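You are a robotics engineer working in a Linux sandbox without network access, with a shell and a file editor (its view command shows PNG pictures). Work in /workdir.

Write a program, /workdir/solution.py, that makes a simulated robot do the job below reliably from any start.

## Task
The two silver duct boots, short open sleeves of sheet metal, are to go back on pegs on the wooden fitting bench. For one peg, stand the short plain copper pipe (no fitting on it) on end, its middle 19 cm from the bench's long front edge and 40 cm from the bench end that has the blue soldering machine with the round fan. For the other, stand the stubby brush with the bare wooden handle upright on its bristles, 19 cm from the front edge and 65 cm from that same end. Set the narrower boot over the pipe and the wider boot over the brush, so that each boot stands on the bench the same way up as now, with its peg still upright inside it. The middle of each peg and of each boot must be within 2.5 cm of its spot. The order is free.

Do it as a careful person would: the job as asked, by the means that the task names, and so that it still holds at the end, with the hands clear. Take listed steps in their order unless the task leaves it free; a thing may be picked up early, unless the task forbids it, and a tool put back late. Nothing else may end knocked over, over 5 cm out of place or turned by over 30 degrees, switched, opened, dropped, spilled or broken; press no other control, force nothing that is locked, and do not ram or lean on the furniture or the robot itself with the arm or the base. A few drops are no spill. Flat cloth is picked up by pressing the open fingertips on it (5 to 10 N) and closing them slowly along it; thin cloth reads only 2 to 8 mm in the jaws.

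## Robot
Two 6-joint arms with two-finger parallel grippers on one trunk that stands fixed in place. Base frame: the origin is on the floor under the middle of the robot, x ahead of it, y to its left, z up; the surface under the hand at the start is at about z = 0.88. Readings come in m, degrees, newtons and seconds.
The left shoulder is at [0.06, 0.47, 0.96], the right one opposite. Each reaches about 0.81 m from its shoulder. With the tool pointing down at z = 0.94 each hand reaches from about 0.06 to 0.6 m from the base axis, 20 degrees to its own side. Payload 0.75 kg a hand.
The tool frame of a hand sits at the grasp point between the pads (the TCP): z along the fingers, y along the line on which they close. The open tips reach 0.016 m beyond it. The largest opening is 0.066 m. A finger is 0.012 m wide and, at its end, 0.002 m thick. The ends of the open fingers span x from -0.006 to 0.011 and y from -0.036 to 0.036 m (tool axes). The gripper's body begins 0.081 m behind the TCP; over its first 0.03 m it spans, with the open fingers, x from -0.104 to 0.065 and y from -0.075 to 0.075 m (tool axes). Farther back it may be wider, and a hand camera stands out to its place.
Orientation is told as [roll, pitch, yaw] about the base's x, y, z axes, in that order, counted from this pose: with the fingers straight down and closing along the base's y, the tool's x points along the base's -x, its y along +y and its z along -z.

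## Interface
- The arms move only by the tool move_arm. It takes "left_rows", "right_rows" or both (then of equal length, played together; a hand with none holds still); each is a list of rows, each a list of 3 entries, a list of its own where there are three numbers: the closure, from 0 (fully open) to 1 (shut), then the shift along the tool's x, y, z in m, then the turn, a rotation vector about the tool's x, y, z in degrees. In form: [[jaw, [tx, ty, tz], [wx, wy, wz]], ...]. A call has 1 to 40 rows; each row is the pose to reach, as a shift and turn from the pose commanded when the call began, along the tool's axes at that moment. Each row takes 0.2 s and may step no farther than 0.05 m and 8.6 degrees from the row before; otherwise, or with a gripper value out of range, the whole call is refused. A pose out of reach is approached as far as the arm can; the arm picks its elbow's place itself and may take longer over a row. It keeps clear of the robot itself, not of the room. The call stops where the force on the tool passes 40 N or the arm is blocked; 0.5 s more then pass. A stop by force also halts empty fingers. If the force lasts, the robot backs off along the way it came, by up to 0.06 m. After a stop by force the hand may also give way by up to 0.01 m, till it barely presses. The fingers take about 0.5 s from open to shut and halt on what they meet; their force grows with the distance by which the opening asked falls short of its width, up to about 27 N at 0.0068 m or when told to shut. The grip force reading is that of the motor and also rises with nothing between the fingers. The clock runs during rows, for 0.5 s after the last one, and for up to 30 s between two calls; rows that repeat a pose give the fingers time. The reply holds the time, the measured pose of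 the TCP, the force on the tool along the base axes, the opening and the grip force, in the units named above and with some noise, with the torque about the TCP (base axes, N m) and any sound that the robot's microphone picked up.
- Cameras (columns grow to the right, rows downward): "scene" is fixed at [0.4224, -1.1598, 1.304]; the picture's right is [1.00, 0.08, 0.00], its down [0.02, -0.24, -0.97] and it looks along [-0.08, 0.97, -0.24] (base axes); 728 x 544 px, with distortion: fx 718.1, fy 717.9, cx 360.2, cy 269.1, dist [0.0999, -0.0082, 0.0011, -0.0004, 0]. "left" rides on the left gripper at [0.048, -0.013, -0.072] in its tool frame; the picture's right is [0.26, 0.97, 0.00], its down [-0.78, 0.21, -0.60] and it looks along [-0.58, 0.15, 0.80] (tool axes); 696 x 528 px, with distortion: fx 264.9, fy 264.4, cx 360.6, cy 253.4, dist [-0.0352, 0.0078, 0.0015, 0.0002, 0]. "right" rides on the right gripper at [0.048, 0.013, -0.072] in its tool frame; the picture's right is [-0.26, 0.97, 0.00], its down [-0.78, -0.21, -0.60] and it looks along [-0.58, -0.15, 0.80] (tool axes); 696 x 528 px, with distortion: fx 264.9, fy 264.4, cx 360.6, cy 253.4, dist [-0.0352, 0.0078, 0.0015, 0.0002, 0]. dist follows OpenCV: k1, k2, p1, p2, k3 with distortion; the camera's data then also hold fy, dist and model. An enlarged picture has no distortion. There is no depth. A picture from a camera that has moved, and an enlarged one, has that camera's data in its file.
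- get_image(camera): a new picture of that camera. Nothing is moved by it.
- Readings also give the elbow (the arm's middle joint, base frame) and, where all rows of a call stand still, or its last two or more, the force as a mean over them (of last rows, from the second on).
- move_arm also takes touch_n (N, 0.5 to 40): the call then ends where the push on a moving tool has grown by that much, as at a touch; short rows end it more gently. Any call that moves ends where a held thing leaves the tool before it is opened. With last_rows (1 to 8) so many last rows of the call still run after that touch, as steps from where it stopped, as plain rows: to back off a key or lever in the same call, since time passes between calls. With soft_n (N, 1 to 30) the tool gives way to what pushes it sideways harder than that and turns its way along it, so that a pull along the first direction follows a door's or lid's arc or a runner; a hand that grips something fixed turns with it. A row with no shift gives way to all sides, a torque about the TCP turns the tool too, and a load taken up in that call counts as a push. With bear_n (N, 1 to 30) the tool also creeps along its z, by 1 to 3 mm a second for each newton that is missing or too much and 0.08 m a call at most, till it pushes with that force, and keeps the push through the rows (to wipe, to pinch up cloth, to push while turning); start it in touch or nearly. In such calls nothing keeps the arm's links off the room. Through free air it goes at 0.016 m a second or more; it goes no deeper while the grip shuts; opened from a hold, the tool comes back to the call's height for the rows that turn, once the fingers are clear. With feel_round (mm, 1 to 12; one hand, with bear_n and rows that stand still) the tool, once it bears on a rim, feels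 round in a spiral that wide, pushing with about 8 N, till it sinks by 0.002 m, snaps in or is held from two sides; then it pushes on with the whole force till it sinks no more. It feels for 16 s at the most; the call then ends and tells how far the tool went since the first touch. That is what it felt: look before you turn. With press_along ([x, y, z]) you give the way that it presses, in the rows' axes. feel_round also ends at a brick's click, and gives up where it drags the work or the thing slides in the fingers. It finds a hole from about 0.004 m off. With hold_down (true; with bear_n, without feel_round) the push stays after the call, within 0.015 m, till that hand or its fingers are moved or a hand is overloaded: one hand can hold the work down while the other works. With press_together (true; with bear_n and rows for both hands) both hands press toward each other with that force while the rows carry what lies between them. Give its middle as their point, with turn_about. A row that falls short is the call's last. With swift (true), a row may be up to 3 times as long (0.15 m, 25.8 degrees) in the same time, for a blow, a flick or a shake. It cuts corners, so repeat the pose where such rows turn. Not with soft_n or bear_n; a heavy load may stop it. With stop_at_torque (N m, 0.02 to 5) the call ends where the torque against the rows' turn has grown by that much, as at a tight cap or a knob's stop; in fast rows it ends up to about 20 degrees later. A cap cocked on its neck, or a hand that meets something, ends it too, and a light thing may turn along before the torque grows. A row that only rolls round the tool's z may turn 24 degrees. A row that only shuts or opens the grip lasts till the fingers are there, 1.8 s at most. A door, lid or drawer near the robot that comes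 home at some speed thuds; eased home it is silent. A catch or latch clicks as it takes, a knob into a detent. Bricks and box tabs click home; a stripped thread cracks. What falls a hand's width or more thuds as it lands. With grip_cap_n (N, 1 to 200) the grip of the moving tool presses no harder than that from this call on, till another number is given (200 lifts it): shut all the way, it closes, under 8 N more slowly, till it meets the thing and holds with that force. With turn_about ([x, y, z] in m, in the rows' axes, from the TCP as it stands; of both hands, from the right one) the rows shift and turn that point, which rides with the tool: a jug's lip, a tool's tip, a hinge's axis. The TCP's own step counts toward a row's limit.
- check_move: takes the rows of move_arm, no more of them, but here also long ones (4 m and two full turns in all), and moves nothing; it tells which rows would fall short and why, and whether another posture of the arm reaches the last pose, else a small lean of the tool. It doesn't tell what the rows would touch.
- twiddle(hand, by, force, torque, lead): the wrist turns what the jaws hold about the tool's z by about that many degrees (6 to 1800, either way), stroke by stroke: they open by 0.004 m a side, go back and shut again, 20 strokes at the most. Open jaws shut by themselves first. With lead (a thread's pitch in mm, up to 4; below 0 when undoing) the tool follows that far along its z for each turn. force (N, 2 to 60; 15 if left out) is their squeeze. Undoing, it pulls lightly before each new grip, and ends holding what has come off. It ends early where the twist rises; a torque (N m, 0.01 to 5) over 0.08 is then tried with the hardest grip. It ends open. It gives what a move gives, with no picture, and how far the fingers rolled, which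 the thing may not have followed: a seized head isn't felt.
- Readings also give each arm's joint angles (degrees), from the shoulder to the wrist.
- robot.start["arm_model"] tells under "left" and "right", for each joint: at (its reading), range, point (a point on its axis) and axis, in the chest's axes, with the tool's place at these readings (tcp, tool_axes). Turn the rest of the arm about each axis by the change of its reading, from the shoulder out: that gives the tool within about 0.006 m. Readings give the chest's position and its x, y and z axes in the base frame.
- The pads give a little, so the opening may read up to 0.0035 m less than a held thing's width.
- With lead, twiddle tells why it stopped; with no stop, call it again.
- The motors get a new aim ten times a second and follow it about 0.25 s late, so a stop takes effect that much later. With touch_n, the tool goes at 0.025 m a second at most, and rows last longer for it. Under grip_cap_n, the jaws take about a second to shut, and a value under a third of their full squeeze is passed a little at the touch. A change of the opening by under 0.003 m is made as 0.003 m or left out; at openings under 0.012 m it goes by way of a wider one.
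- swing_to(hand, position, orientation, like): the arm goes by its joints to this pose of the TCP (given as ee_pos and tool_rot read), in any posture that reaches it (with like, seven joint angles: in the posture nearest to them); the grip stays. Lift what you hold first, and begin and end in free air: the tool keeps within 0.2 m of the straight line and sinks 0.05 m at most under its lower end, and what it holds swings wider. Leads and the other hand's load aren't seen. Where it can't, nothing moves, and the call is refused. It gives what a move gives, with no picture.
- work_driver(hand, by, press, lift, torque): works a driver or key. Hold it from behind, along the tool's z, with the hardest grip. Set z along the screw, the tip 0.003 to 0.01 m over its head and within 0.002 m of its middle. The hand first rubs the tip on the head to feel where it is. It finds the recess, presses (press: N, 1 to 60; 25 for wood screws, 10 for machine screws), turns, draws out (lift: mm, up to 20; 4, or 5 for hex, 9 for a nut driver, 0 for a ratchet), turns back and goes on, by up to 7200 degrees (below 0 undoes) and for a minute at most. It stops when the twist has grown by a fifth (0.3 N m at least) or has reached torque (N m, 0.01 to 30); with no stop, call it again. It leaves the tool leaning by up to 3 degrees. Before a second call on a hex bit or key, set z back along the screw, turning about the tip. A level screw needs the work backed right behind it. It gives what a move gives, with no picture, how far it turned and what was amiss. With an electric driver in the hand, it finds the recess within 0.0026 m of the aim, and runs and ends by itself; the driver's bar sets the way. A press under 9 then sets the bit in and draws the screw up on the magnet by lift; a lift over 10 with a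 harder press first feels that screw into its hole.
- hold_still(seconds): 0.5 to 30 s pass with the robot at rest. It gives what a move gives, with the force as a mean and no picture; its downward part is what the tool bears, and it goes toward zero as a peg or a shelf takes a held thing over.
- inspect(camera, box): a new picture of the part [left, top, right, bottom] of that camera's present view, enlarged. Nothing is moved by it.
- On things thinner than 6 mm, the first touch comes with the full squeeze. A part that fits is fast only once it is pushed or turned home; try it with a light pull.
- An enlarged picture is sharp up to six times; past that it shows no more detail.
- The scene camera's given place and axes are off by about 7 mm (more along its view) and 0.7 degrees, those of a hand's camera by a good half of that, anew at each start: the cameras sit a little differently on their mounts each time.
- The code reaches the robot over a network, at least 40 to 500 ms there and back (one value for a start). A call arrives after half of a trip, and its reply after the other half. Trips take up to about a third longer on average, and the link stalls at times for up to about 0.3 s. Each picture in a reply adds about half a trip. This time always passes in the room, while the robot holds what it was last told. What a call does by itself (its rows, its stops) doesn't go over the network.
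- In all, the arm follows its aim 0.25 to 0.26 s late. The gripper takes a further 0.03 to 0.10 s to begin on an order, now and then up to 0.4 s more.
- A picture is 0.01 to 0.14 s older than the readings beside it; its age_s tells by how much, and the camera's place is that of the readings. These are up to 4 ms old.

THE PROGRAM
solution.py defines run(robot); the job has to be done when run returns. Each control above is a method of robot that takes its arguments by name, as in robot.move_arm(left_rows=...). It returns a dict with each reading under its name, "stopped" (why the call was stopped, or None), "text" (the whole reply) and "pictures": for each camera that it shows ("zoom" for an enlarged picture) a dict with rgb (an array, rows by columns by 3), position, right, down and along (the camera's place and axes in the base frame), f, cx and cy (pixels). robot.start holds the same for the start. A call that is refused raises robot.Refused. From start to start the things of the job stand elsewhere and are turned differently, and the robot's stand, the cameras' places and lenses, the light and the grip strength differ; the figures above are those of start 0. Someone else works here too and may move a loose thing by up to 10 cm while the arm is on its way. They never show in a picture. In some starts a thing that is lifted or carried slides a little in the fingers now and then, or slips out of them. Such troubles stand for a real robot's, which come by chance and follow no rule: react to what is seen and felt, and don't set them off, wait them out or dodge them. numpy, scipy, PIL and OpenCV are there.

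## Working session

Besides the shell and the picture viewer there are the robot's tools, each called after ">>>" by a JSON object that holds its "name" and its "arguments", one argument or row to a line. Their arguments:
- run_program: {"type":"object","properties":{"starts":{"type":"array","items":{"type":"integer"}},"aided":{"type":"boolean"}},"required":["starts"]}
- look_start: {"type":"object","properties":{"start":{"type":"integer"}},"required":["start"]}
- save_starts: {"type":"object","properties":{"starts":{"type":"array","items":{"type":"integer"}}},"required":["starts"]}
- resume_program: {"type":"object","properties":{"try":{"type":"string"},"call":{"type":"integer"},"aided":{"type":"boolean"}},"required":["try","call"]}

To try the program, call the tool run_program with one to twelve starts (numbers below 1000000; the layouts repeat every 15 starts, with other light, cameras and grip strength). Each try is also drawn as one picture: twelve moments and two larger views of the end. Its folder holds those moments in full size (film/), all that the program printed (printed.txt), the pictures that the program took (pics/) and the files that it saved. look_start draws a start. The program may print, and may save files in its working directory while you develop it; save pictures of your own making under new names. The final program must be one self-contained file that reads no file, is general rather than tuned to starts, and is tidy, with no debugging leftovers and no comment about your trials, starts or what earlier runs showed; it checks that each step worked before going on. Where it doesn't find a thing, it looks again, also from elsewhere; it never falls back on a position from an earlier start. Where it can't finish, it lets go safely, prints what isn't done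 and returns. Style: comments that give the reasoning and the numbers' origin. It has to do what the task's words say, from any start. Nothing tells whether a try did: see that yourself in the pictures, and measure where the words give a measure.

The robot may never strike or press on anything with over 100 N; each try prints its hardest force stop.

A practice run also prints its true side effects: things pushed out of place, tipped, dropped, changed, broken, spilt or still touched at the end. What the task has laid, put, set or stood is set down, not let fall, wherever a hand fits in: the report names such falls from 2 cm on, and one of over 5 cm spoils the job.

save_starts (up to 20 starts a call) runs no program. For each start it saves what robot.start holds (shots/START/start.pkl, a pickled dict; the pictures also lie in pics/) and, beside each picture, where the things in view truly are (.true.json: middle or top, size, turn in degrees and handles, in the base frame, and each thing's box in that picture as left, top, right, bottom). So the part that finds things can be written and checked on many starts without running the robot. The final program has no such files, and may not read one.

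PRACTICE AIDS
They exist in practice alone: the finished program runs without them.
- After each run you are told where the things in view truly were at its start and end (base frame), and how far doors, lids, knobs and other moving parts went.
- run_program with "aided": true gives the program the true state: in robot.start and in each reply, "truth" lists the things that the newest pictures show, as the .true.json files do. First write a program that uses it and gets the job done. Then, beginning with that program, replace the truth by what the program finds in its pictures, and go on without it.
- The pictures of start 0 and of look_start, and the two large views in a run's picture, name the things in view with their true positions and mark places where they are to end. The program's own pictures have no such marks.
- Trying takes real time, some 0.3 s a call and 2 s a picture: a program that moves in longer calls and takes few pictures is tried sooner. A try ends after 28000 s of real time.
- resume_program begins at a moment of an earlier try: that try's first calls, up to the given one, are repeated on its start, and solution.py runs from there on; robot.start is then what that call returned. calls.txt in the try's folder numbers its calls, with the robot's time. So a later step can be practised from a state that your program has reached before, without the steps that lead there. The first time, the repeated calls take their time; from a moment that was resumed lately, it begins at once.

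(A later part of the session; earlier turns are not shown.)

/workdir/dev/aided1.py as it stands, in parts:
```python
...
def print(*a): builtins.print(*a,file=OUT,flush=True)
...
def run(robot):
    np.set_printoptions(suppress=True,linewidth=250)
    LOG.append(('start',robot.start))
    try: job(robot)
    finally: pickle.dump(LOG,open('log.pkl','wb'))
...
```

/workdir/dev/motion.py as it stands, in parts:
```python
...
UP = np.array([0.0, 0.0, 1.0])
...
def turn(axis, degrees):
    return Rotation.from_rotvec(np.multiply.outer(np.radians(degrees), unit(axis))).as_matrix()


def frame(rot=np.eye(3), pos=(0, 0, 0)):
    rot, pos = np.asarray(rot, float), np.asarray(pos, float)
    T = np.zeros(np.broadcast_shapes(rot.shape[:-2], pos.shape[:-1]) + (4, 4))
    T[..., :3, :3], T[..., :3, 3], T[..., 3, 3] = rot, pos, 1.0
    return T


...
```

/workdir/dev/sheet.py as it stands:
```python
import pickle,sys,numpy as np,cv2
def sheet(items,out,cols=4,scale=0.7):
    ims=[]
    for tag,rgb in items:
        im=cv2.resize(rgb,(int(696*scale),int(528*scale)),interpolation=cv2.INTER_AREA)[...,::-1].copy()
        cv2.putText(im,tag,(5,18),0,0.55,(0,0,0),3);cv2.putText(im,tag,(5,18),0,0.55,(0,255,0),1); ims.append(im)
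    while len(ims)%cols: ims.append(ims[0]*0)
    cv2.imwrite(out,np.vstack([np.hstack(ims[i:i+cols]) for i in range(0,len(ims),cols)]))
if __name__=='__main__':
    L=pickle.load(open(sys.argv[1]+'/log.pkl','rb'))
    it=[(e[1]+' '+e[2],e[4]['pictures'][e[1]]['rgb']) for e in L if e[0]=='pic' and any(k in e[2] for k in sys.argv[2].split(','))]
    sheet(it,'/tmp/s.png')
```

View /tmp/s.png

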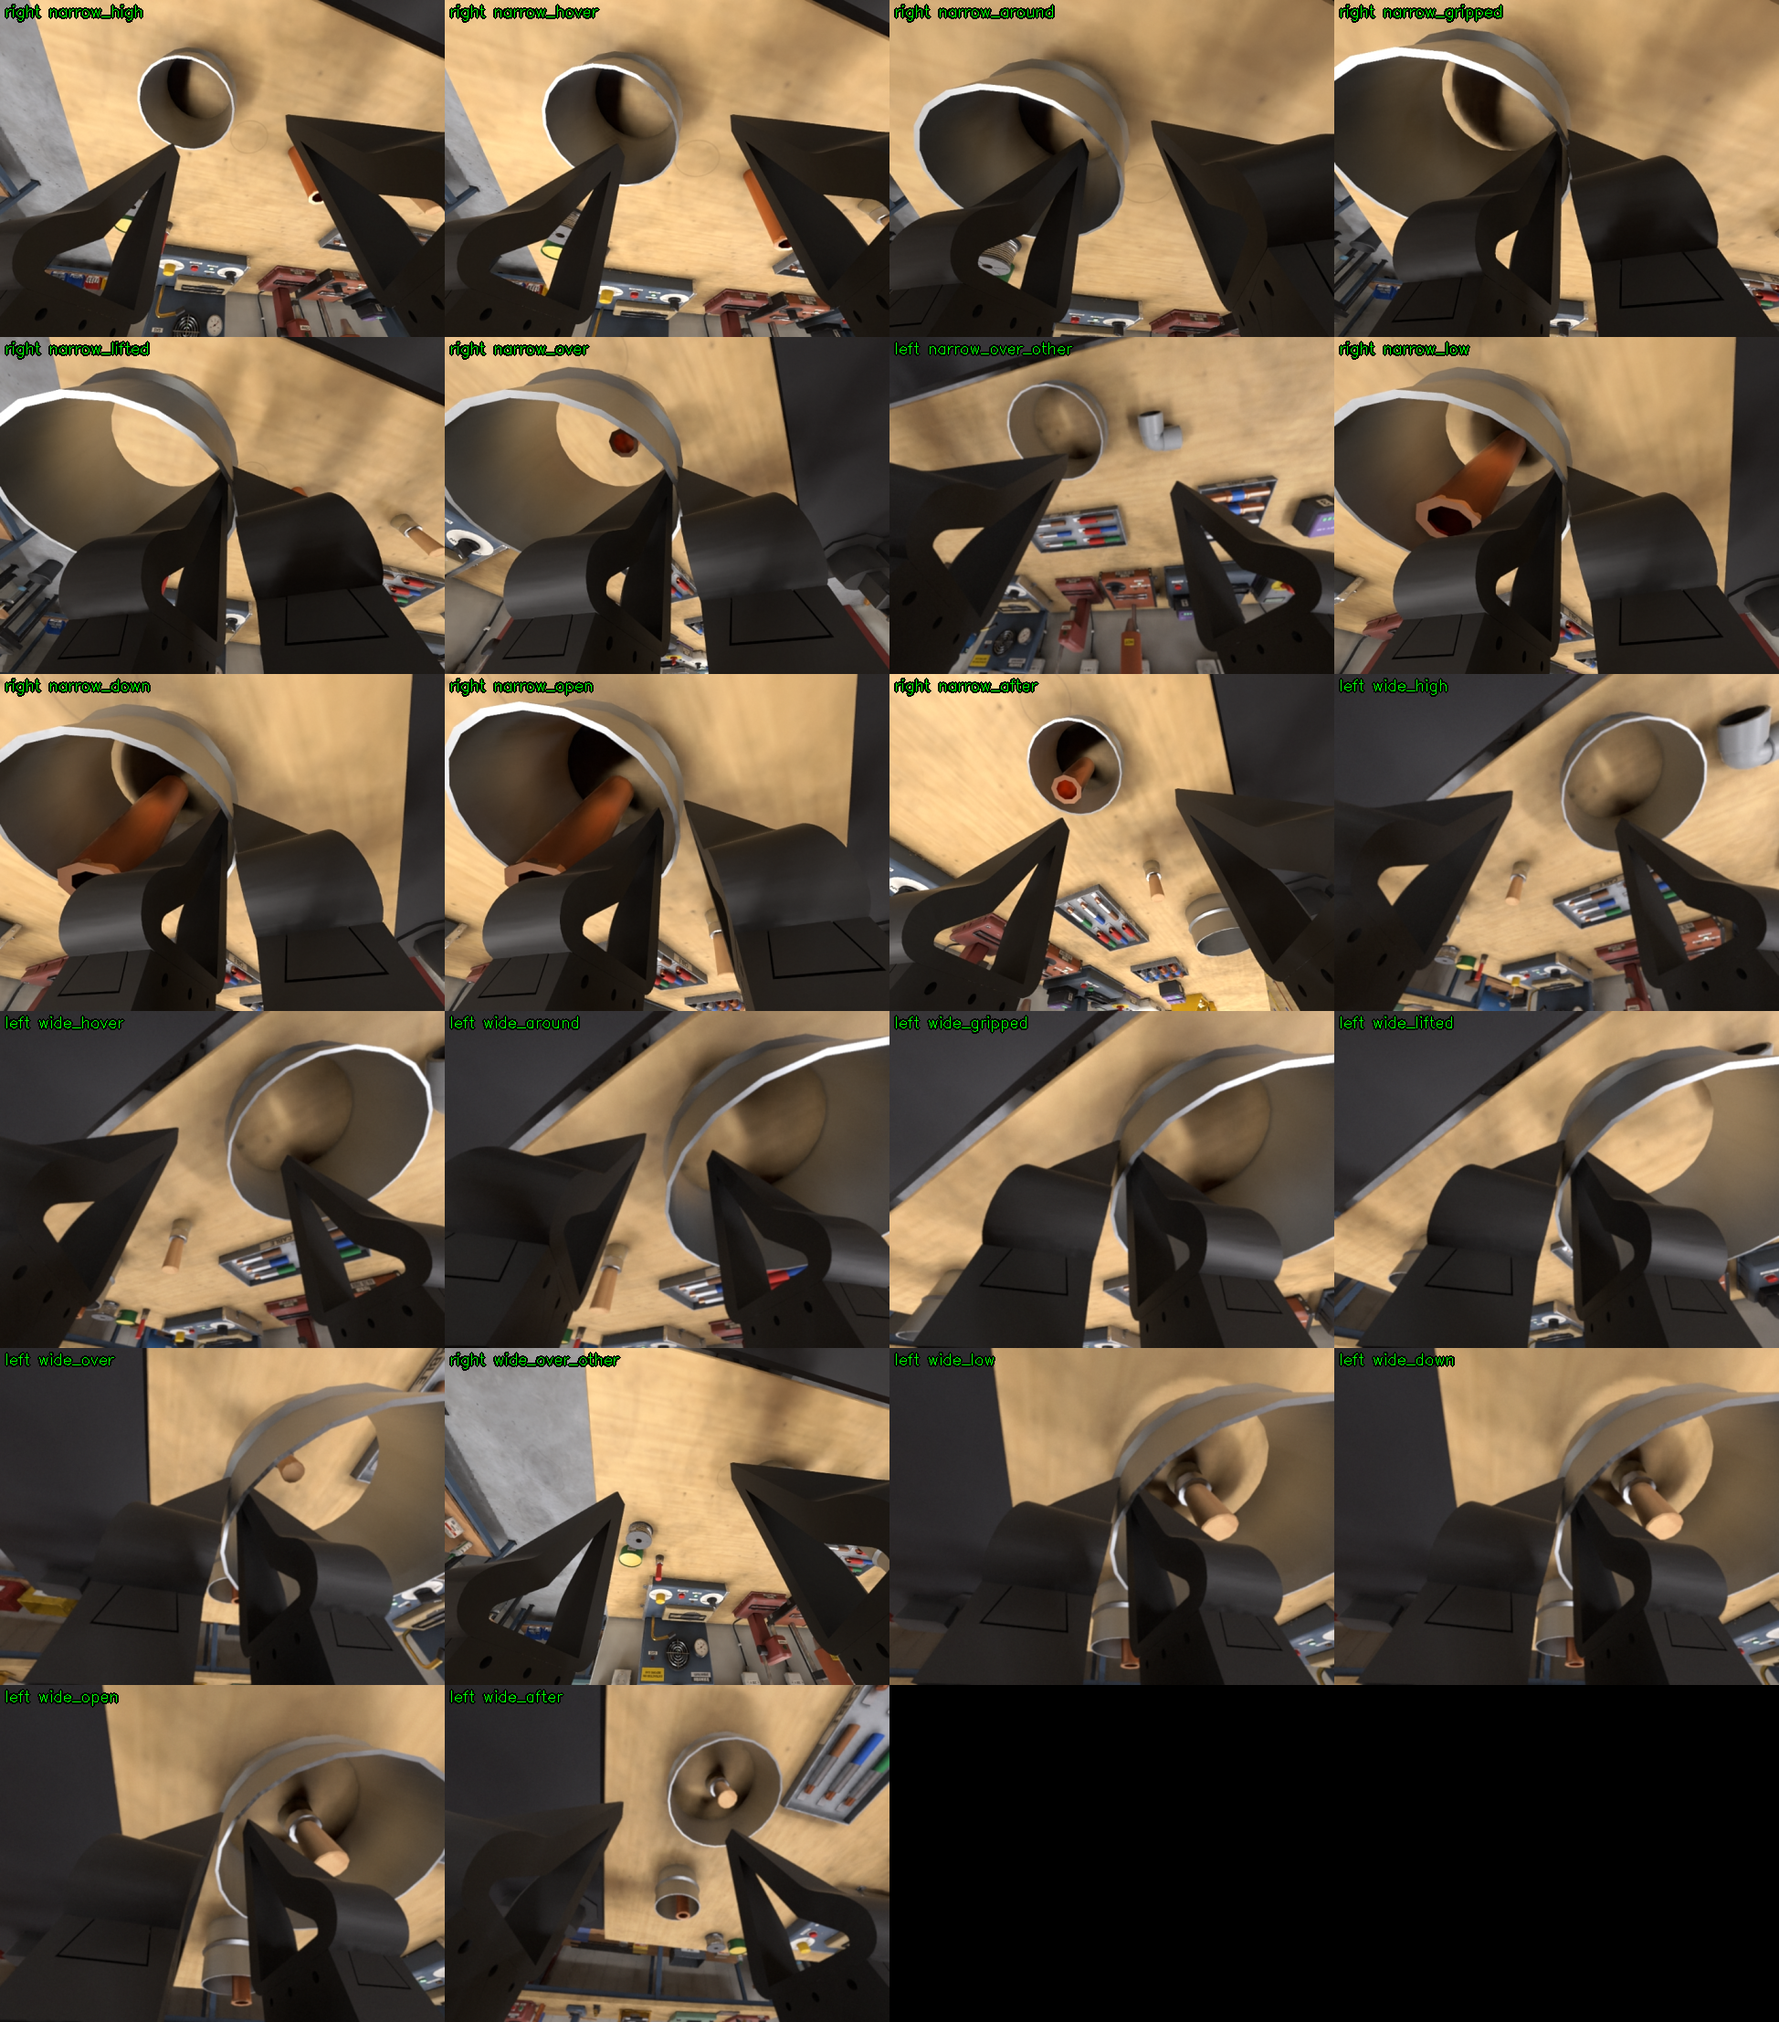

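```bash
cd /workdir
cat > dev/data.py <<'EOF'
"""dev: load recorded pictures with truth"""
import pickle,numpy as np,sys,glob
sys.path.insert(0,'/workdir/dev')
from motion import *
NAMES={'pipe':'rough pipe end','brush':'paste brush','narrow':'hundred millimetre duct collar','wide':'hundred and fifty millimetre duct collar'}
H={'pipe':.11,'brush':.085,'narrow':.09,'wide':.09}
CORNER={}
for l,(x,y) in enumerate([(.25,-.58),(.2,-.58),(.2,-.58),(.25,-.58),(.2,-.58),(.25,-.58),(.2,-.53),(.2,-.63),(.25,-.53),(.25,-.63),(.2,-.58),(.25,-.58),(.2,-.58),(.25,-.58),(.2,-.58)]): CORNER[l]=np.array([x,y,.88])
def tpose(n,t):
    R=np.eye(3)
    if t['tilt']>45: R=turn(UP,t['yaw']-90)@turn([0,1,0],90)
    return frame(R,np.array(t['centre'])-R[:,2]*H[n]/2)
def load(run):
    s=int(run.split('start')[-1]); L=pickle.load(open(run+'/log.pkl','rb')); out=[]; tr={}
    def note(r):
        for t in r.get('truth',[]):
            for n,f in NAMES.items():
                if t['name']==f: tr[n]=t
    note(L[0][1])
    for e in L:
        if e[0]=='pic':
            note(e[4])
            if e[1]!='scene':
                r=e[5]
                out.append(dict(start=s,side=e[1],tag=e[2],tool=e[3],pic=e[4]['pictures'][e[1]],width=r[e[1]+'_grip_width'],q=r[e[1]+'_joint angles'],truth={n:tpose(n,t) for n,t in tr.items()},tilt={n:t['tilt'] for n,t in tr.items()},corner=CORNER[s%15]))
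    return out
def all_aided():
    return [load(r) for r in ['/workdir/runs/004_start1']+sorted(glob.glob('/workdir/runs/005_start*'))]
EOF
cat > /tmp/t.py <<'EOF'
from data import *
from sheet import sheet
D=all_aided()
sheet([(f"{d['start']} {d['tag']}",d['pic']['rgb']) for R in D for d in (R[0],R[2],[x for x in R if x['tag']=='brush_hover'][0],[x for x in R if x['tag']=='narrow_over'][0])],'/tmp/s.png',cols=8,scale=0.36)
EOF
cd dev; PYTHONPATH=. python3 /tmp/t.py
```

```text
Traceback (most recent call last):
  File "/tmp/t.py", line 2, in <module>
    from sheet import sheet
  File "/workdir/dev/sheet.py", line 1, in <module>
    import pickle,sys,numpy as np,cv2
ModuleNotFoundError: No module named 'cv2'
```

```bash
cd /workdir/dev; echo $PYTHONPATH; cp /tmp/t.py t.py; python3 t.py
```

```text
(no output)
```

View /tmp/s.png

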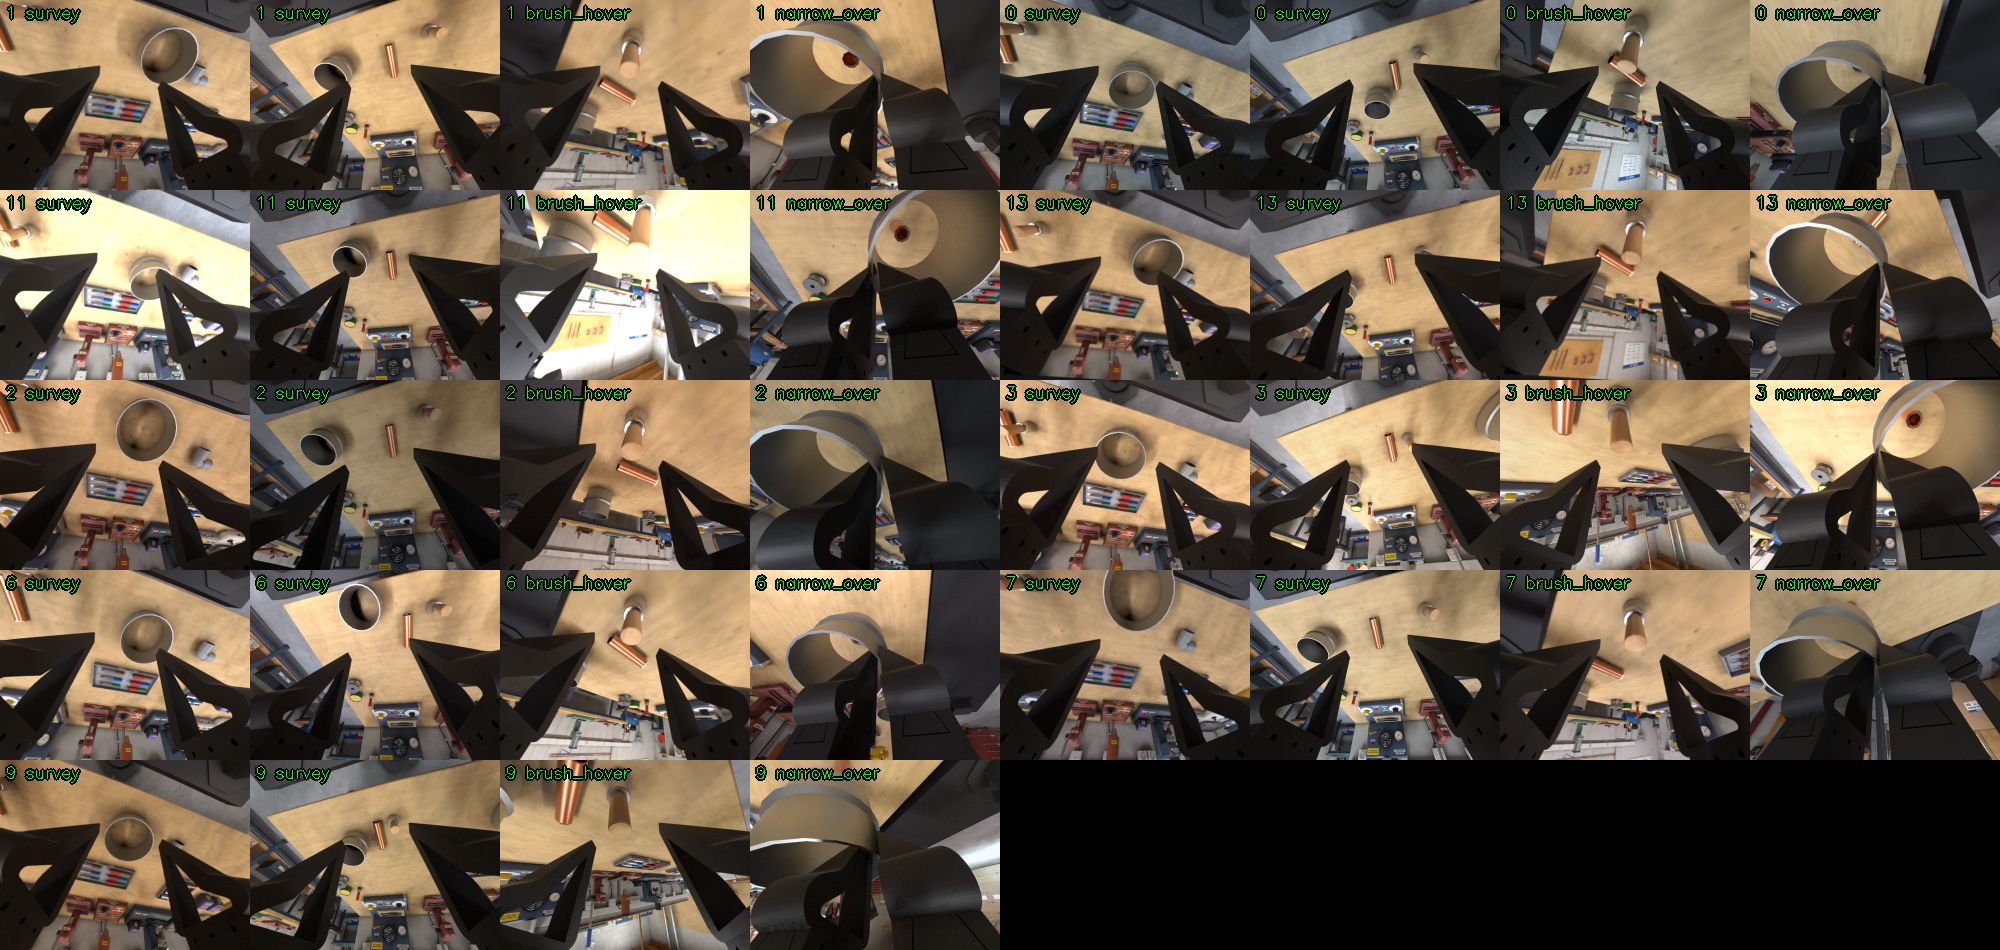

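```bash
cd /workdir; ls; ls dev runs; wc -l dev/*.py
```

```text
dev
pics
runs
shots
solution.py
start0
dev:
aided1.py
data.py
f.sh
motion.py
sheet.py
t.py

runs:
002_start1
003_start8
004_start1
005_start0
005_start11
005_start13
005_start2
005_start3
005_start6
005_start7
005_start9
  175 dev/aided1.py
   28 dev/data.py
  109 dev/motion.py
   12 dev/sheet.py
    4 dev/t.py
  328 total
```

```bash
cd /workdir/dev; cat motion.py; cat data.py sheet.py f.sh
```

```text
import numpy as np
from scipy.spatial.transform import Rotation

UP = np.array([0.0, 0.0, 1.0])
TOOL_DOWN = np.diag([-1.0, 1.0, -1.0])      # the tool's axes at roll = pitch = yaw = 0


def unit(v):
    v = np.asarray(v, float)
    return v / np.maximum(np.linalg.norm(v, axis=-1, keepdims=True), 1e-12)


def turn(axis, degrees):
    return Rotation.from_rotvec(np.multiply.outer(np.radians(degrees), unit(axis))).as_matrix()


def frame(rot=np.eye(3), pos=(0, 0, 0)):
    rot, pos = np.asarray(rot, float), np.asarray(pos, float)
    T = np.zeros(np.broadcast_shapes(rot.shape[:-2], pos.shape[:-1]) + (4, 4))
    T[..., :3, :3], T[..., :3, 3], T[..., 3, 3] = rot, pos, 1.0
    return T


def inv(T):
    return np.linalg.inv(T)


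def apply(T, points):
    return np.asarray(points) @ np.swapaxes(T[..., :3, :3], -1, -2) + T[..., None, :3, 3]


def shifted(T, by):
    return frame(pos=by) @ T


def tool_pose(pos, roll=0, pitch=0, yaw=0):
    return frame(Rotation.from_euler("xyz", [roll, pitch, yaw], degrees=True).as_matrix() @ TOOL_DOWN, pos)


def apart(A, B):
    """Distance (m) and angle (degrees) between two poses."""
    return (np.linalg.norm(A[:3, 3] - B[:3, 3]),
            np.degrees(Rotation.from_matrix(A[:3, :3].T @ B[:3, :3]).magnitude()))


def between(A, B, step=0.02, step_deg=5.0):
    """Poses on the straight way from A (left out) to B."""
    far, angle = apart(A, B)
    n = int(max(far / step, angle / step_deg)) + 1
    s = np.arange(1, n + 1)[:, None] / n
    w = Rotation.from_matrix(A[:3, :3].T @ B[:3, :3]).as_rotvec()
    return frame(A[:3, :3] @ Rotation.from_rotvec(s * w).as_matrix(), A[:3, 3] + s * (B[:3, 3] - A[:3, 3]))


class Kinematics:
    """Waist, shoulder and elbow place the wrist's centre; roll, pitch and roll turn the tool."""
    MOVING = [0, 1, 3, 4, 5, 6]     # the model's third joint is a dummy

    def __init__(self, model, chest):
        self.at = np.array(model["at"])[self.MOVING]
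        self.limits = np.array(model["range"])[self.MOVING]
        self.axes = unit(np.array(model["axis"])[self.MOVING] @ chest[:3, :3].T)
        self.points = apply(chest, np.array(model["point"])[self.MOVING])
        self.tool = chest @ frame(Rotation.from_matrix(np.array(model["tool_axes"]).T).as_matrix(), model["tcp"])
        self.shoulder, elbow, wrist = self.points[[1, 2, 4]]
        self.upper, self.fore = np.linalg.norm(elbow - self.shoulder), np.linalg.norm(wrist - elbow)
        self.hand = np.linalg.norm(self.tool[:3, 3] - wrist)
        self.zero = np.zeros(6)
        self.sign = np.ones(6)
        # Signs of the joints against the plain angles of _angles, from the given axes.
        out = unit((wrist - self.shoulder) * [1, 1, 0])
        side = np.cross(UP, out)
        plain = [UP, side, side, wrist - elbow, side, self.tool[:3, 2]]
        self.sign = np.sign(np.sum(self.axes * plain, axis=1))
        self.zero = self.at - self.sign * self._angles(self.tool[None])[0][0, 0]

    def _angles(self, T):
        """Plain angles (poses x two wrist postures x 6), the elbows and the reach left over."""
        z = T[:, :3, 2]
        d = T[:, :3, 3] - self.hand * z - self.shoulder
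        heading = np.arctan2(d[:, 1], d[:, 0])
        out = np.stack([np.cos(heading), np.sin(heading), 0 * heading], -1)
        side = np.cross(UP, out)
        far = np.linalg.norm(d, axis=1)
        rise = np.arcsin(d[:, 2] / far)
        a = np.arccos(np.clip((self.upper**2 + far**2 - self.fore**2) / (2 * self.upper * far), -1, 1))
        b = np.arccos(np.clip((self.fore**2 + far**2 - self.upper**2) / (2 * self.fore * far), -1, 1))
        elbow = self.shoulder + self.upper * (np.cos(rise + a)[:, None] * out + np.sin(rise + a)[:, None] * UP)
        fore = np.cos(rise - b)[:, None] * out + np.sin(rise - b)[:, None] * UP
        postures = []
        for flip in (1, -1):
            hinge = flip * unit(np.cross(fore, z))
            roll = np.arctan2(np.sum(np.cross(side, hinge) * fore, 1), np.sum(side * hinge, 1))
            pitch = flip * np.arccos(np.clip(np.sum(fore * z, 1), -1, 1))
            spin = np.arctan2(np.sum(np.cross(hinge, T[:, :3, 1]) * z, 1), np.sum(hinge * T[:, :3, 1], 1))
            postures.append(np.stack([heading, -(rise + a), a + b, roll, pitch, spin], -1))
        return np.degrees(np.stack(postures, 1)), elbow, self.upper + self.fore - far

    def solve(self, T):
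        angles, elbow, spare = self._angles(T.reshape(-1, 4, 4))
        return (self.zero + self.sign * angles + 180) % 360 - 180, elbow, spare

    def forward(self, q):
        q = np.atleast_2d(q)
        T = frame(pos=np.zeros((len(q), 3)))
        for i in range(6):
            R = turn(self.axes[i], q[:, i] - self.at[i])
            T = T @ frame(R, self.points[i] - R @ self.points[i])
        return T @ self.tool
"""dev: load recorded pictures with truth"""
import pickle,numpy as np,sys,glob
sys.path.insert(0,'/workdir/dev')
from motion import *
NAMES={'pipe':'rough pipe end','brush':'paste brush','narrow':'hundred millimetre duct collar','wide':'hundred and fifty millimetre duct collar'}
H={'pipe':.11,'brush':.085,'narrow':.09,'wide':.09}
CORNER={}
for l,(x,y) in enumerate([(.25,-.58),(.2,-.58),(.2,-.58),(.25,-.58),(.2,-.58),(.25,-.58),(.2,-.53),(.2,-.63),(.25,-.53),(.25,-.63),(.2,-.58),(.25,-.58),(.2,-.58),(.25,-.58),(.2,-.58)]): CORNER[l]=np.array([x,y,.88])
def tpose(n,t):
    R=np.eye(3)
    if t['tilt']>45: R=turn(UP,t['yaw']-90)@turn([0,1,0],90)
    return frame(R,np.array(t['centre'])-R[:,2]*H[n]/2)
def load(run):
    s=int(run.split('start')[-1]); L=pickle.load(open(run+'/log.pkl','rb')); out=[]; tr={}
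    def note(r):
        for t in r.get('truth',[]):
            for n,f in NAMES.items():
                if t['name']==f: tr[n]=t
    note(L[0][1])
    for e in L:
        if e[0]=='pic':
            note(e[4])
            if e[1]!='scene':
                r=e[5]
                out.append(dict(start=s,side=e[1],tag=e[2],tool=e[3],pic=e[4]['pictures'][e[1]],width=r[e[1]+'_grip_width'],q=r[e[1]+'_joint angles'],truth={n:tpose(n,t) for n,t in tr.items()},tilt={n:t['tilt'] for n,t in tr.items()},corner=CORNER[s%15]))
    return out
def all_aided():
    return [load(r) for r in ['/workdir/runs/004_start1']+sorted(glob.glob('/workdir/runs/005_start*'))]
import pickle,sys,numpy as np,cv2
def sheet(items,out,cols=4,scale=0.7):
    ims=[]
    for tag,rgb in items:
        im=cv2.resize(rgb,(int(696*scale),int(528*scale)),interpolation=cv2.INTER_AREA)[...,::-1].copy()
        cv2.putText(im,tag,(5,18),0,0.55,(0,0,0),3);cv2.putText(im,tag,(5,18),0,0.55,(0,255,0),1); ims.append(im)
    while len(ims)%cols: ims.append(ims[0]*0)
    cv2.imwrite(out,np.vstack([np.hstack(ims[i:i+cols]) for i in range(0,len(ims),cols)]))
if __name__=='__main__':
    L=pickle.load(open(sys.argv[1]+'/log.pkl','rb'))
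    it=[(e[1]+' '+e[2],e[4]['pictures'][e[1]]['rgb']) for e in L if e[0]=='pic' and any(k in e[2] for k in sys.argv[2].split(','))]
    sheet(it,'/tmp/s.png')
grep -v settle $1/out.txt | sed -e 's/\["stopped.*//' -e 's/; the commanded pose now.*//' -e 's/ lag \[[^]]*\]//' -e "s/[{}':]//g" -e 's/  */ /g' | cut -c1-260
```

```bash
cd /workdir/dev; cat aided1.py
```

```text
import pickle,builtins
OUT=open('out.txt','w')
def print(*a): builtins.print(*a,file=OUT,flush=True)
BENCH_Z=0.88
LOG=[]
def box(x,y,z,n=(2,2,2)):
    return np.stack(np.meshgrid(*[np.linspace(*r,k) for r,k in zip((x,y,z),n)]),-1).reshape(-1,3)
BODY=np.vstack([box((-.035,.033),(-.075,.075),(-.103,-.076),(3,7,2)),box((.045,.066),(-.024,.024),(-.095,-.07),(2,3,2)),
    box((-.112,-.057),(-.026,.026),(-.14,-.098),(3,3,2)),box((-.028,.028),(-.028,.028),(-.23,-.12),(2,2,5))])
def fingers(opening):
    pts=[]
    for z,half,thick in ((.016,.007,.003),(-.009,.016,.013),(-.035,.024,.023),(-.058,.031,.027)):
        pts+=[(x,s*(opening/2+y),z) for x in (-half,0,half) for y in (0,thick) for s in (1,-1)]
    return np.array(pts)
SIZE={'pipe':(.014,.11),'brush':(.0185,.085),'narrow':(.055,.09),'wide':(.08,.09)}
WALL={'narrow':.05,'wide':.075}
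def gap(points,name,T):
    r,h=SIZE[name]
    p=(points-T[:3,3])@T[:3,:3]
    a=np.hypot(p[...,0],p[...,1])-r; b=np.abs(p[...,2]-h/2)-h/2
    return (np.hypot(np.maximum(a,0),np.maximum(b,0))+np.minimum(np.maximum(a,b),0)).min(-1)
class Arm:
    def __init__(s,robot,side):
        s.robot,s.side=robot,side
        st=robot.start
        s.kin=Kinematics(st['arm_model'][side],frame(np.array(st['chest axes']).T,st['chest position']))
        s.read(st); s.jaw=0.; s.cmd=s.pose.copy()
    def read(s,r):
        s.pose=tool_pose(r[s.side+'_ee_pos'],*r[s.side+'_tool_rot']); s.q=np.array(r[s.side+'_joint angles'])[s.kin.MOVING]
        s.width=r[s.side+'_grip_width']; s.force=np.array(r[s.side+'_contact_force']); s.r=r
    def play(s,poses,tag='',**kw):
        for k in range(0,len(poses),40):
            base=s.pose if k==0 else poses[k-1]
            D=inv(base)@poses[k:k+40]
            rows=[[float(s.jaw),d[:3,3].tolist(),Rotation.from_matrix(d[:3,:3]).as_rotvec(degrees=True).tolist()] for d in D]
            r=s.robot.move_arm(**{s.side+'_rows':rows},**kw); s.cmd=s.cmd@D[-1]; s.read(r)
            LOG.append(('move',s.side,tag,s.cmd.copy(),r))
            e=s.pose[:3,3]-poses[-1][:3,3]
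            print(f"{r['time']:6.1f} {s.side} {tag:10s} pos {np.round(s.pose[:3,3],4)} err {np.round(e*1000,1)} {apart(s.pose,poses[-1])[1]:.1f}deg lag {np.round((s.pose-s.cmd)[:3,3]*1000,1)} F {s.force} w {s.width} g {r[s.side+'_gripper_force']} q {s.q}",r['stopped'] or '',[l for l in r['text'].split('\n') if not l.startswith(('time','left','right','chest'))] or '')
            if r['stopped']: return r['stopped']
    def line(s,T,tag='',step=0.025,**kw):
        return s.play(between(s.pose,T,step,6),tag,**kw)
    def settle(s,T,tol=0.002,n=3):
        for _ in range(n):
            d,a=apart(s.pose,T)
            if d<tol and a<1: break
            s.line(T,'settle')
    def travel(s,T,tag='travel'):
        q=s.kin.solve(T)[0][0]
        q=q[np.argmin(np.abs(q-s.q).max(1)+1000*((q<s.kin.limits[:,0])|(q>s.kin.limits[:,1])).any(1))]
        P=s.kin.forward(s.q+np.linspace(0,1,201)[:,None]*(q-s.q))
        cost=np.cumsum([0]+[max(d/0.035,a/7) for d,a in (apart(P[i],P[i+1]) for i in range(200))])
        n=int(cost[-1])+1
        idx=np.minimum(np.searchsorted(cost,np.arange(1,n+1)/n*cost[-1]),200)
        print('   travel lowest',P[:,2,3].min())
        return s.play(P[idx],tag)
    def grip(s,jaw,**kw):
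        s.jaw=jaw
        return s.play(np.array([s.pose]*2),'grip',**kw)
    def strain(s,T):
        """cost of poses for the joints, per wrist posture"""
        q,elbow,spare=s.kin.solve(T)
        m=np.minimum(q-s.kin.limits[:,0],s.kin.limits[:,1]-q).min(-1)
        c=np.maximum(0,12-m)**2/64+np.maximum(0,25-np.abs(q[...,4]))**2/150+(np.maximum(0,0.03-spare)/0.02)[:,None]**2
        return c+100*((m<2)|(spare<0.004)[:,None]),q
def crowding(T,opening,things,skip):
    body=apply(T,BODY); allp=np.concatenate([body,apply(T,fingers(opening))],-2)
    c=(np.maximum(0,0.03-(body[...,2].min(-1)-BENCH_Z))/0.015)**2
    for n,P in things.items():
        g=gap(body if n==skip else allp,n,P)
        c=c+(np.maximum(0,0.025-g)/0.012)**2
    return c
def grasps(name,P):
    out=[]
    if abs(P[2,2])<0.5:
        phi=np.degrees(np.arctan2(-P[2,1],-P[2,0]))
        for h in (.06,.07,.08):
            for a in (60,65,70,80,90):
                for fl in (0,1):
                    out.append((tool_pose((0,0,h),0,a if fl else -a,phi+180*fl),fl*1.0+(h-.06)*10+abs(a-65)/30,(h,a,phi,fl)))
    else:
        for a in (0,15,30,45) if name in WALL else (0,15,30,40,50):
            for phi in range(0,360,15):
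                if name in WALL:
                    for side in (1,-1):
                        n=side*WALL[name]*np.array([-np.sin(np.radians(phi)),np.cos(np.radians(phi)),0])
                        out.append((tool_pose(n+[0,0,.08],0,-a,phi),a/60,(a,phi,side)))
                else: out.append((tool_pose((0,0,.066),0,-a,phi),a/100,(a,phi)))
    return out
def plan(arms,name,things,spot,lift):
    P=things[name]; gs=grasps(name,P); G=np.array([g[0] for g in gs]); best=None
    opening=0.04 if name in WALL else 0.066
    for arm in arms:
        pick=P@G
        c=np.array([g[1] for g in gs])+crowding(pick,opening,things,name)
        if name in WALL: c+=np.array([0.5*(g[2][2]!=(1 if arm.side=='right' else -1)) for g in gs])
        s1,q1=arm.strain(pick); s2,_=arm.strain(shifted(pick,UP*lift))
        cp=c+(s1+s2)[:,0]
        keep=np.argsort(cp)[:60]
        for psi in range(0,360,15):
            goal=frame(turn(UP,psi),spot); place=goal@G[keep]
            s3,q3=arm.strain(place); s4,_=arm.strain(shifted(place,UP*lift))
            t=cp[keep]+(s3+s4)[:,0]+crowding(place,opening,{**things,name:goal},name)+np.abs(q3[:,0]-q1[keep,0]).max(1)/150+np.abs(q1[keep,0,5])/200
            i=np.argmin(t)
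            if best is None or t[i]<best[0]: best=(t[i],arm,G[keep[i]],goal,gs[keep[i]][2],q1[keep[i],0],q3[i,0])
    print('plan',name,round(best[0],2),best[1].side,best[4],np.round(best[5]),np.round(best[6]))
    return best[1:4]
NAMES={'pipe':'rough pipe end','brush':'paste brush','narrow':'hundred millimetre duct collar','wide':'hundred and fifty millimetre duct collar'}
TRUE={}
def note(r):
    for t in r.get('truth',[]): TRUE[t['name']]=t
def true_things():
    out={}
    for n,full in NAMES.items():
        t=TRUE[full]; R=np.eye(3)
        if t['tilt']>45:
            R=turn(UP,t['yaw']-90)@turn([0,1,0],90)
        out[n]=frame(R,np.array(t['centre'])-R[:,2]*SIZE[n][1]/2)
    return out
def run(robot):
    np.set_printoptions(suppress=True,linewidth=250)
    LOG.append(('start',robot.start))
    try: job(robot)
    finally: pickle.dump(LOG,open('log.pkl','wb'))
def job(robot):
    note(robot.start)
    arms=[Arm(robot,'left'),Arm(robot,'right')]; L,R=arms
    def pic(arm,tag,name=None):
        r=robot.get_image(camera=arm.side if arm else 'scene'); note(r)
        LOG.append(('pic',arm.side if arm else 'scene',tag,arm.pose.copy() if arm else None,r,arm.r if arm else None))
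        if name: print('      truth',tag,{k:v for k,v in TRUE[NAMES[name]].items() if k in('centre','yaw','tilt','foot_top_z')})
    def zoom(tag,p,name):
        c=robot.start['pictures']['scene']; d=p-c['position']; z=d@c['along']
        u,v=c['cx']+c['f']*(d@c['right'])/z,c['cy']+c['f']*(d@c['down'])/z; w=0.11*c['f']/z
        try:
            r=robot.inspect(camera='scene',box=[int(max(0,u-w*1.3)),int(max(0,v-w)),int(min(728,u+w*1.3)),int(min(544,v+w))]); note(r); LOG.append(('zoom',tag,r))
        except robot.Refused as e: print(e)
    def park(a):
        sg=1 if a.side=='left' else -1
        a.travel(tool_pose((0.30,0.42*sg,1.16),0,0,-25*sg),'park')
    L.line(shifted(L.pose,UP*0.03)); L.travel(tool_pose((0.30,0.2,1.15),0,0,0)); pic(L,'survey'); park(L); pic(L,'park')
    for p,pi,yaw in (((0.28,-0.2,1.15),0,0),((0.30,-0.45,1.17),0,0),((0.42,-0.42,1.15),0,20)):
        R.travel(tool_pose(p,0,pi,yaw)); pic(R,'survey')
    park(R); pic(R,'park'); pic(None,'parked')
    tray=TRUE['rough pipe end']['centre']; corner=np.array([tray[0]-0.155,tray[1]-0.40,BENCH_Z])
    spots={'pipe':corner+[.19,.40,0],'brush':corner+[.19,.65,0]}; spots['narrow']=spots['pipe']; spots['wide']=spots['brush']
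    for name,lift in (('brush',0.05),('pipe',0.06),('narrow',0.145),('wide',0.12)):
        things=true_things()
        arm,G,goal=plan(arms,name,things,spots[name],lift)
        other=L if arm is R else R
        pick=things[name]@G
        back=unit(-pick[:3,2]+UP) if name!='pipe' else UP
        arm.jaw=0.0
        arm.travel(shifted(pick,back*0.06+UP*(0.04 if name!='pipe' else 0.08))); pic(arm,name+'_high',name)
        arm.line(shifted(pick,back*0.05),'hover'); pic(arm,name+'_hover',name)
        pick=true_things()[name]@G
        if name in WALL: arm.jaw=0.4
        arm.line(shifted(pick,back*0.035),'hover')
        if name=='pipe': pick=shifted(pick,UP*0.005)
        arm.line(pick,'down',step=0.01); arm.settle(pick); pic(arm,name+'_around',name)
        arm.grip(1.0); pic(arm,name+'_gripped',name)
        held=inv(arm.pose)@true_things()[name]
        arm.line(shifted(arm.pose,UP*lift),'lift',step=0.015); pic(arm,name+'_lifted',name); zoom(name+'_lifted',arm.pose[:3,3]-UP*0.02,name)
        place=goal@inv(held)
        arm.line(shifted(place,UP*lift),'carry',step=0.02); pic(arm,name+'_over',name)
        arm.line(shifted(place,UP*0.03),'lower',step=0.012); arm.line(shifted(place,UP*0.012),'lower',step=0.006); pic(arm,name+'_low',name)
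        arm.line(shifted(place,-UP*0.015),'touch',step=0.004,touch_n=6); pic(arm,name+'_down',name); zoom(name+'_down',spots[name]+UP*0.07,name)
        arm.grip(0.78 if name in WALL else 0.3); pic(arm,name+'_open',name)
        back=unit(-place[:3,2]+UP*0.3) if name not in WALL else UP
        arm.line(shifted(arm.pose,back*0.06),'away',step=0.012)
        arm.jaw=0
        arm.line(shifted(arm.pose,UP*0.07),'up'); pic(arm,name+'_after',name)
        park(arm)
    pic(L,'end'); pic(R,'end'); pic(None,'end')
    print(spots)
```

View /workdir/start0/pics/000_scene.png

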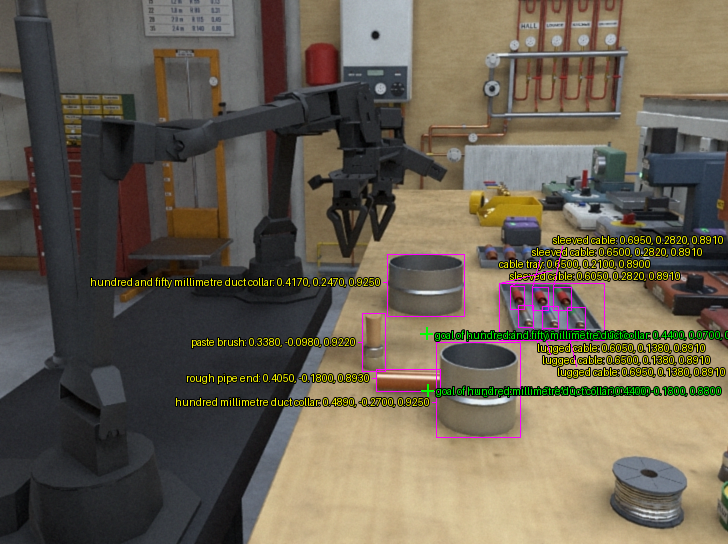

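```bash
cd /workdir/dev; cat > t.py <<'E'
from data import *
from sheet import sheet
A=all_aided()
it=[]
for run in A[:6]:
    for d in run:
        if d['tag']=='survey' and (d['side']=='left' or abs(d['tool'][1,3]+.2)<.05): it.append((f"{d['start']} {d['side']}",d['pic']['rgb']))
sheet(it,'/tmp/s.png',4,0.7)
print([ (d['side'][0],d['tag']) for d in A[1]])
print({k:v for k,v in A[1][0]['pic'].items() if k!='rgb'})
E
python t.py
```

```text
[('l', 'survey'), ('l', 'park'), ('r', 'survey'), ('r', 'survey'), ('r', 'survey'), ('r', 'park'), ('l', 'brush_high'), ('l', 'brush_hover'), ('l', 'brush_around'), ('l', 'brush_gripped'), ('l', 'brush_lifted'), ('l', 'brush_over'), ('l', 'brush_low'), ('l', 'brush_down'), ('l', 'brush_open'), ('l', 'brush_after'), ('r', 'pipe_high'), ('r', 'pipe_hover'), ('r', 'pipe_around'), ('r', 'pipe_gripped'), ('r', 'pipe_lifted'), ('r', 'pipe_over'), ('r', 'pipe_low'), ('r', 'pipe_down'), ('r', 'pipe_open'), ('r', 'pipe_after'), ('r', 'narrow_high'), ('r', 'narrow_hover'), ('r', 'narrow_around'), ('r', 'narrow_gripped'), ('r', 'narrow_lifted'), ('r', 'narrow_over'), ('r', 'narrow_low'), ('r', 'narrow_down'), ('r', 'narrow_open'), ('r', 'narrow_after'), ('l', 'wide_high'), ('l', 'wide_hover'), ('l', 'wide_around'), ('l', 'wide_gripped'), ('l', 'wide_lifted'), ('l', 'wide_over'), ('l', 'wide_low'), ('l', 'wide_down'), ('l', 'wide_open'), ('l', 'wide_after'), ('l', 'end'), ('r', 'end')]
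{'position': array([0.2538, 0.1801, 1.2166]), 'right': array([-0.2532,  0.9673,  0.012 ]), 'down': array([0.7833, 0.1978, 0.5894]), 'along': array([ 0.5678,  0.1586, -0.8078]), 'f': 264.9, 'cx': 360.6, 'cy': 253.4, 'fy': 264.4, 'dist': array([-0.0352,  0.0078,  0.0015,  0.0002,  0.    ]), 'model': 'radial', 'age_s': 0.051}
```

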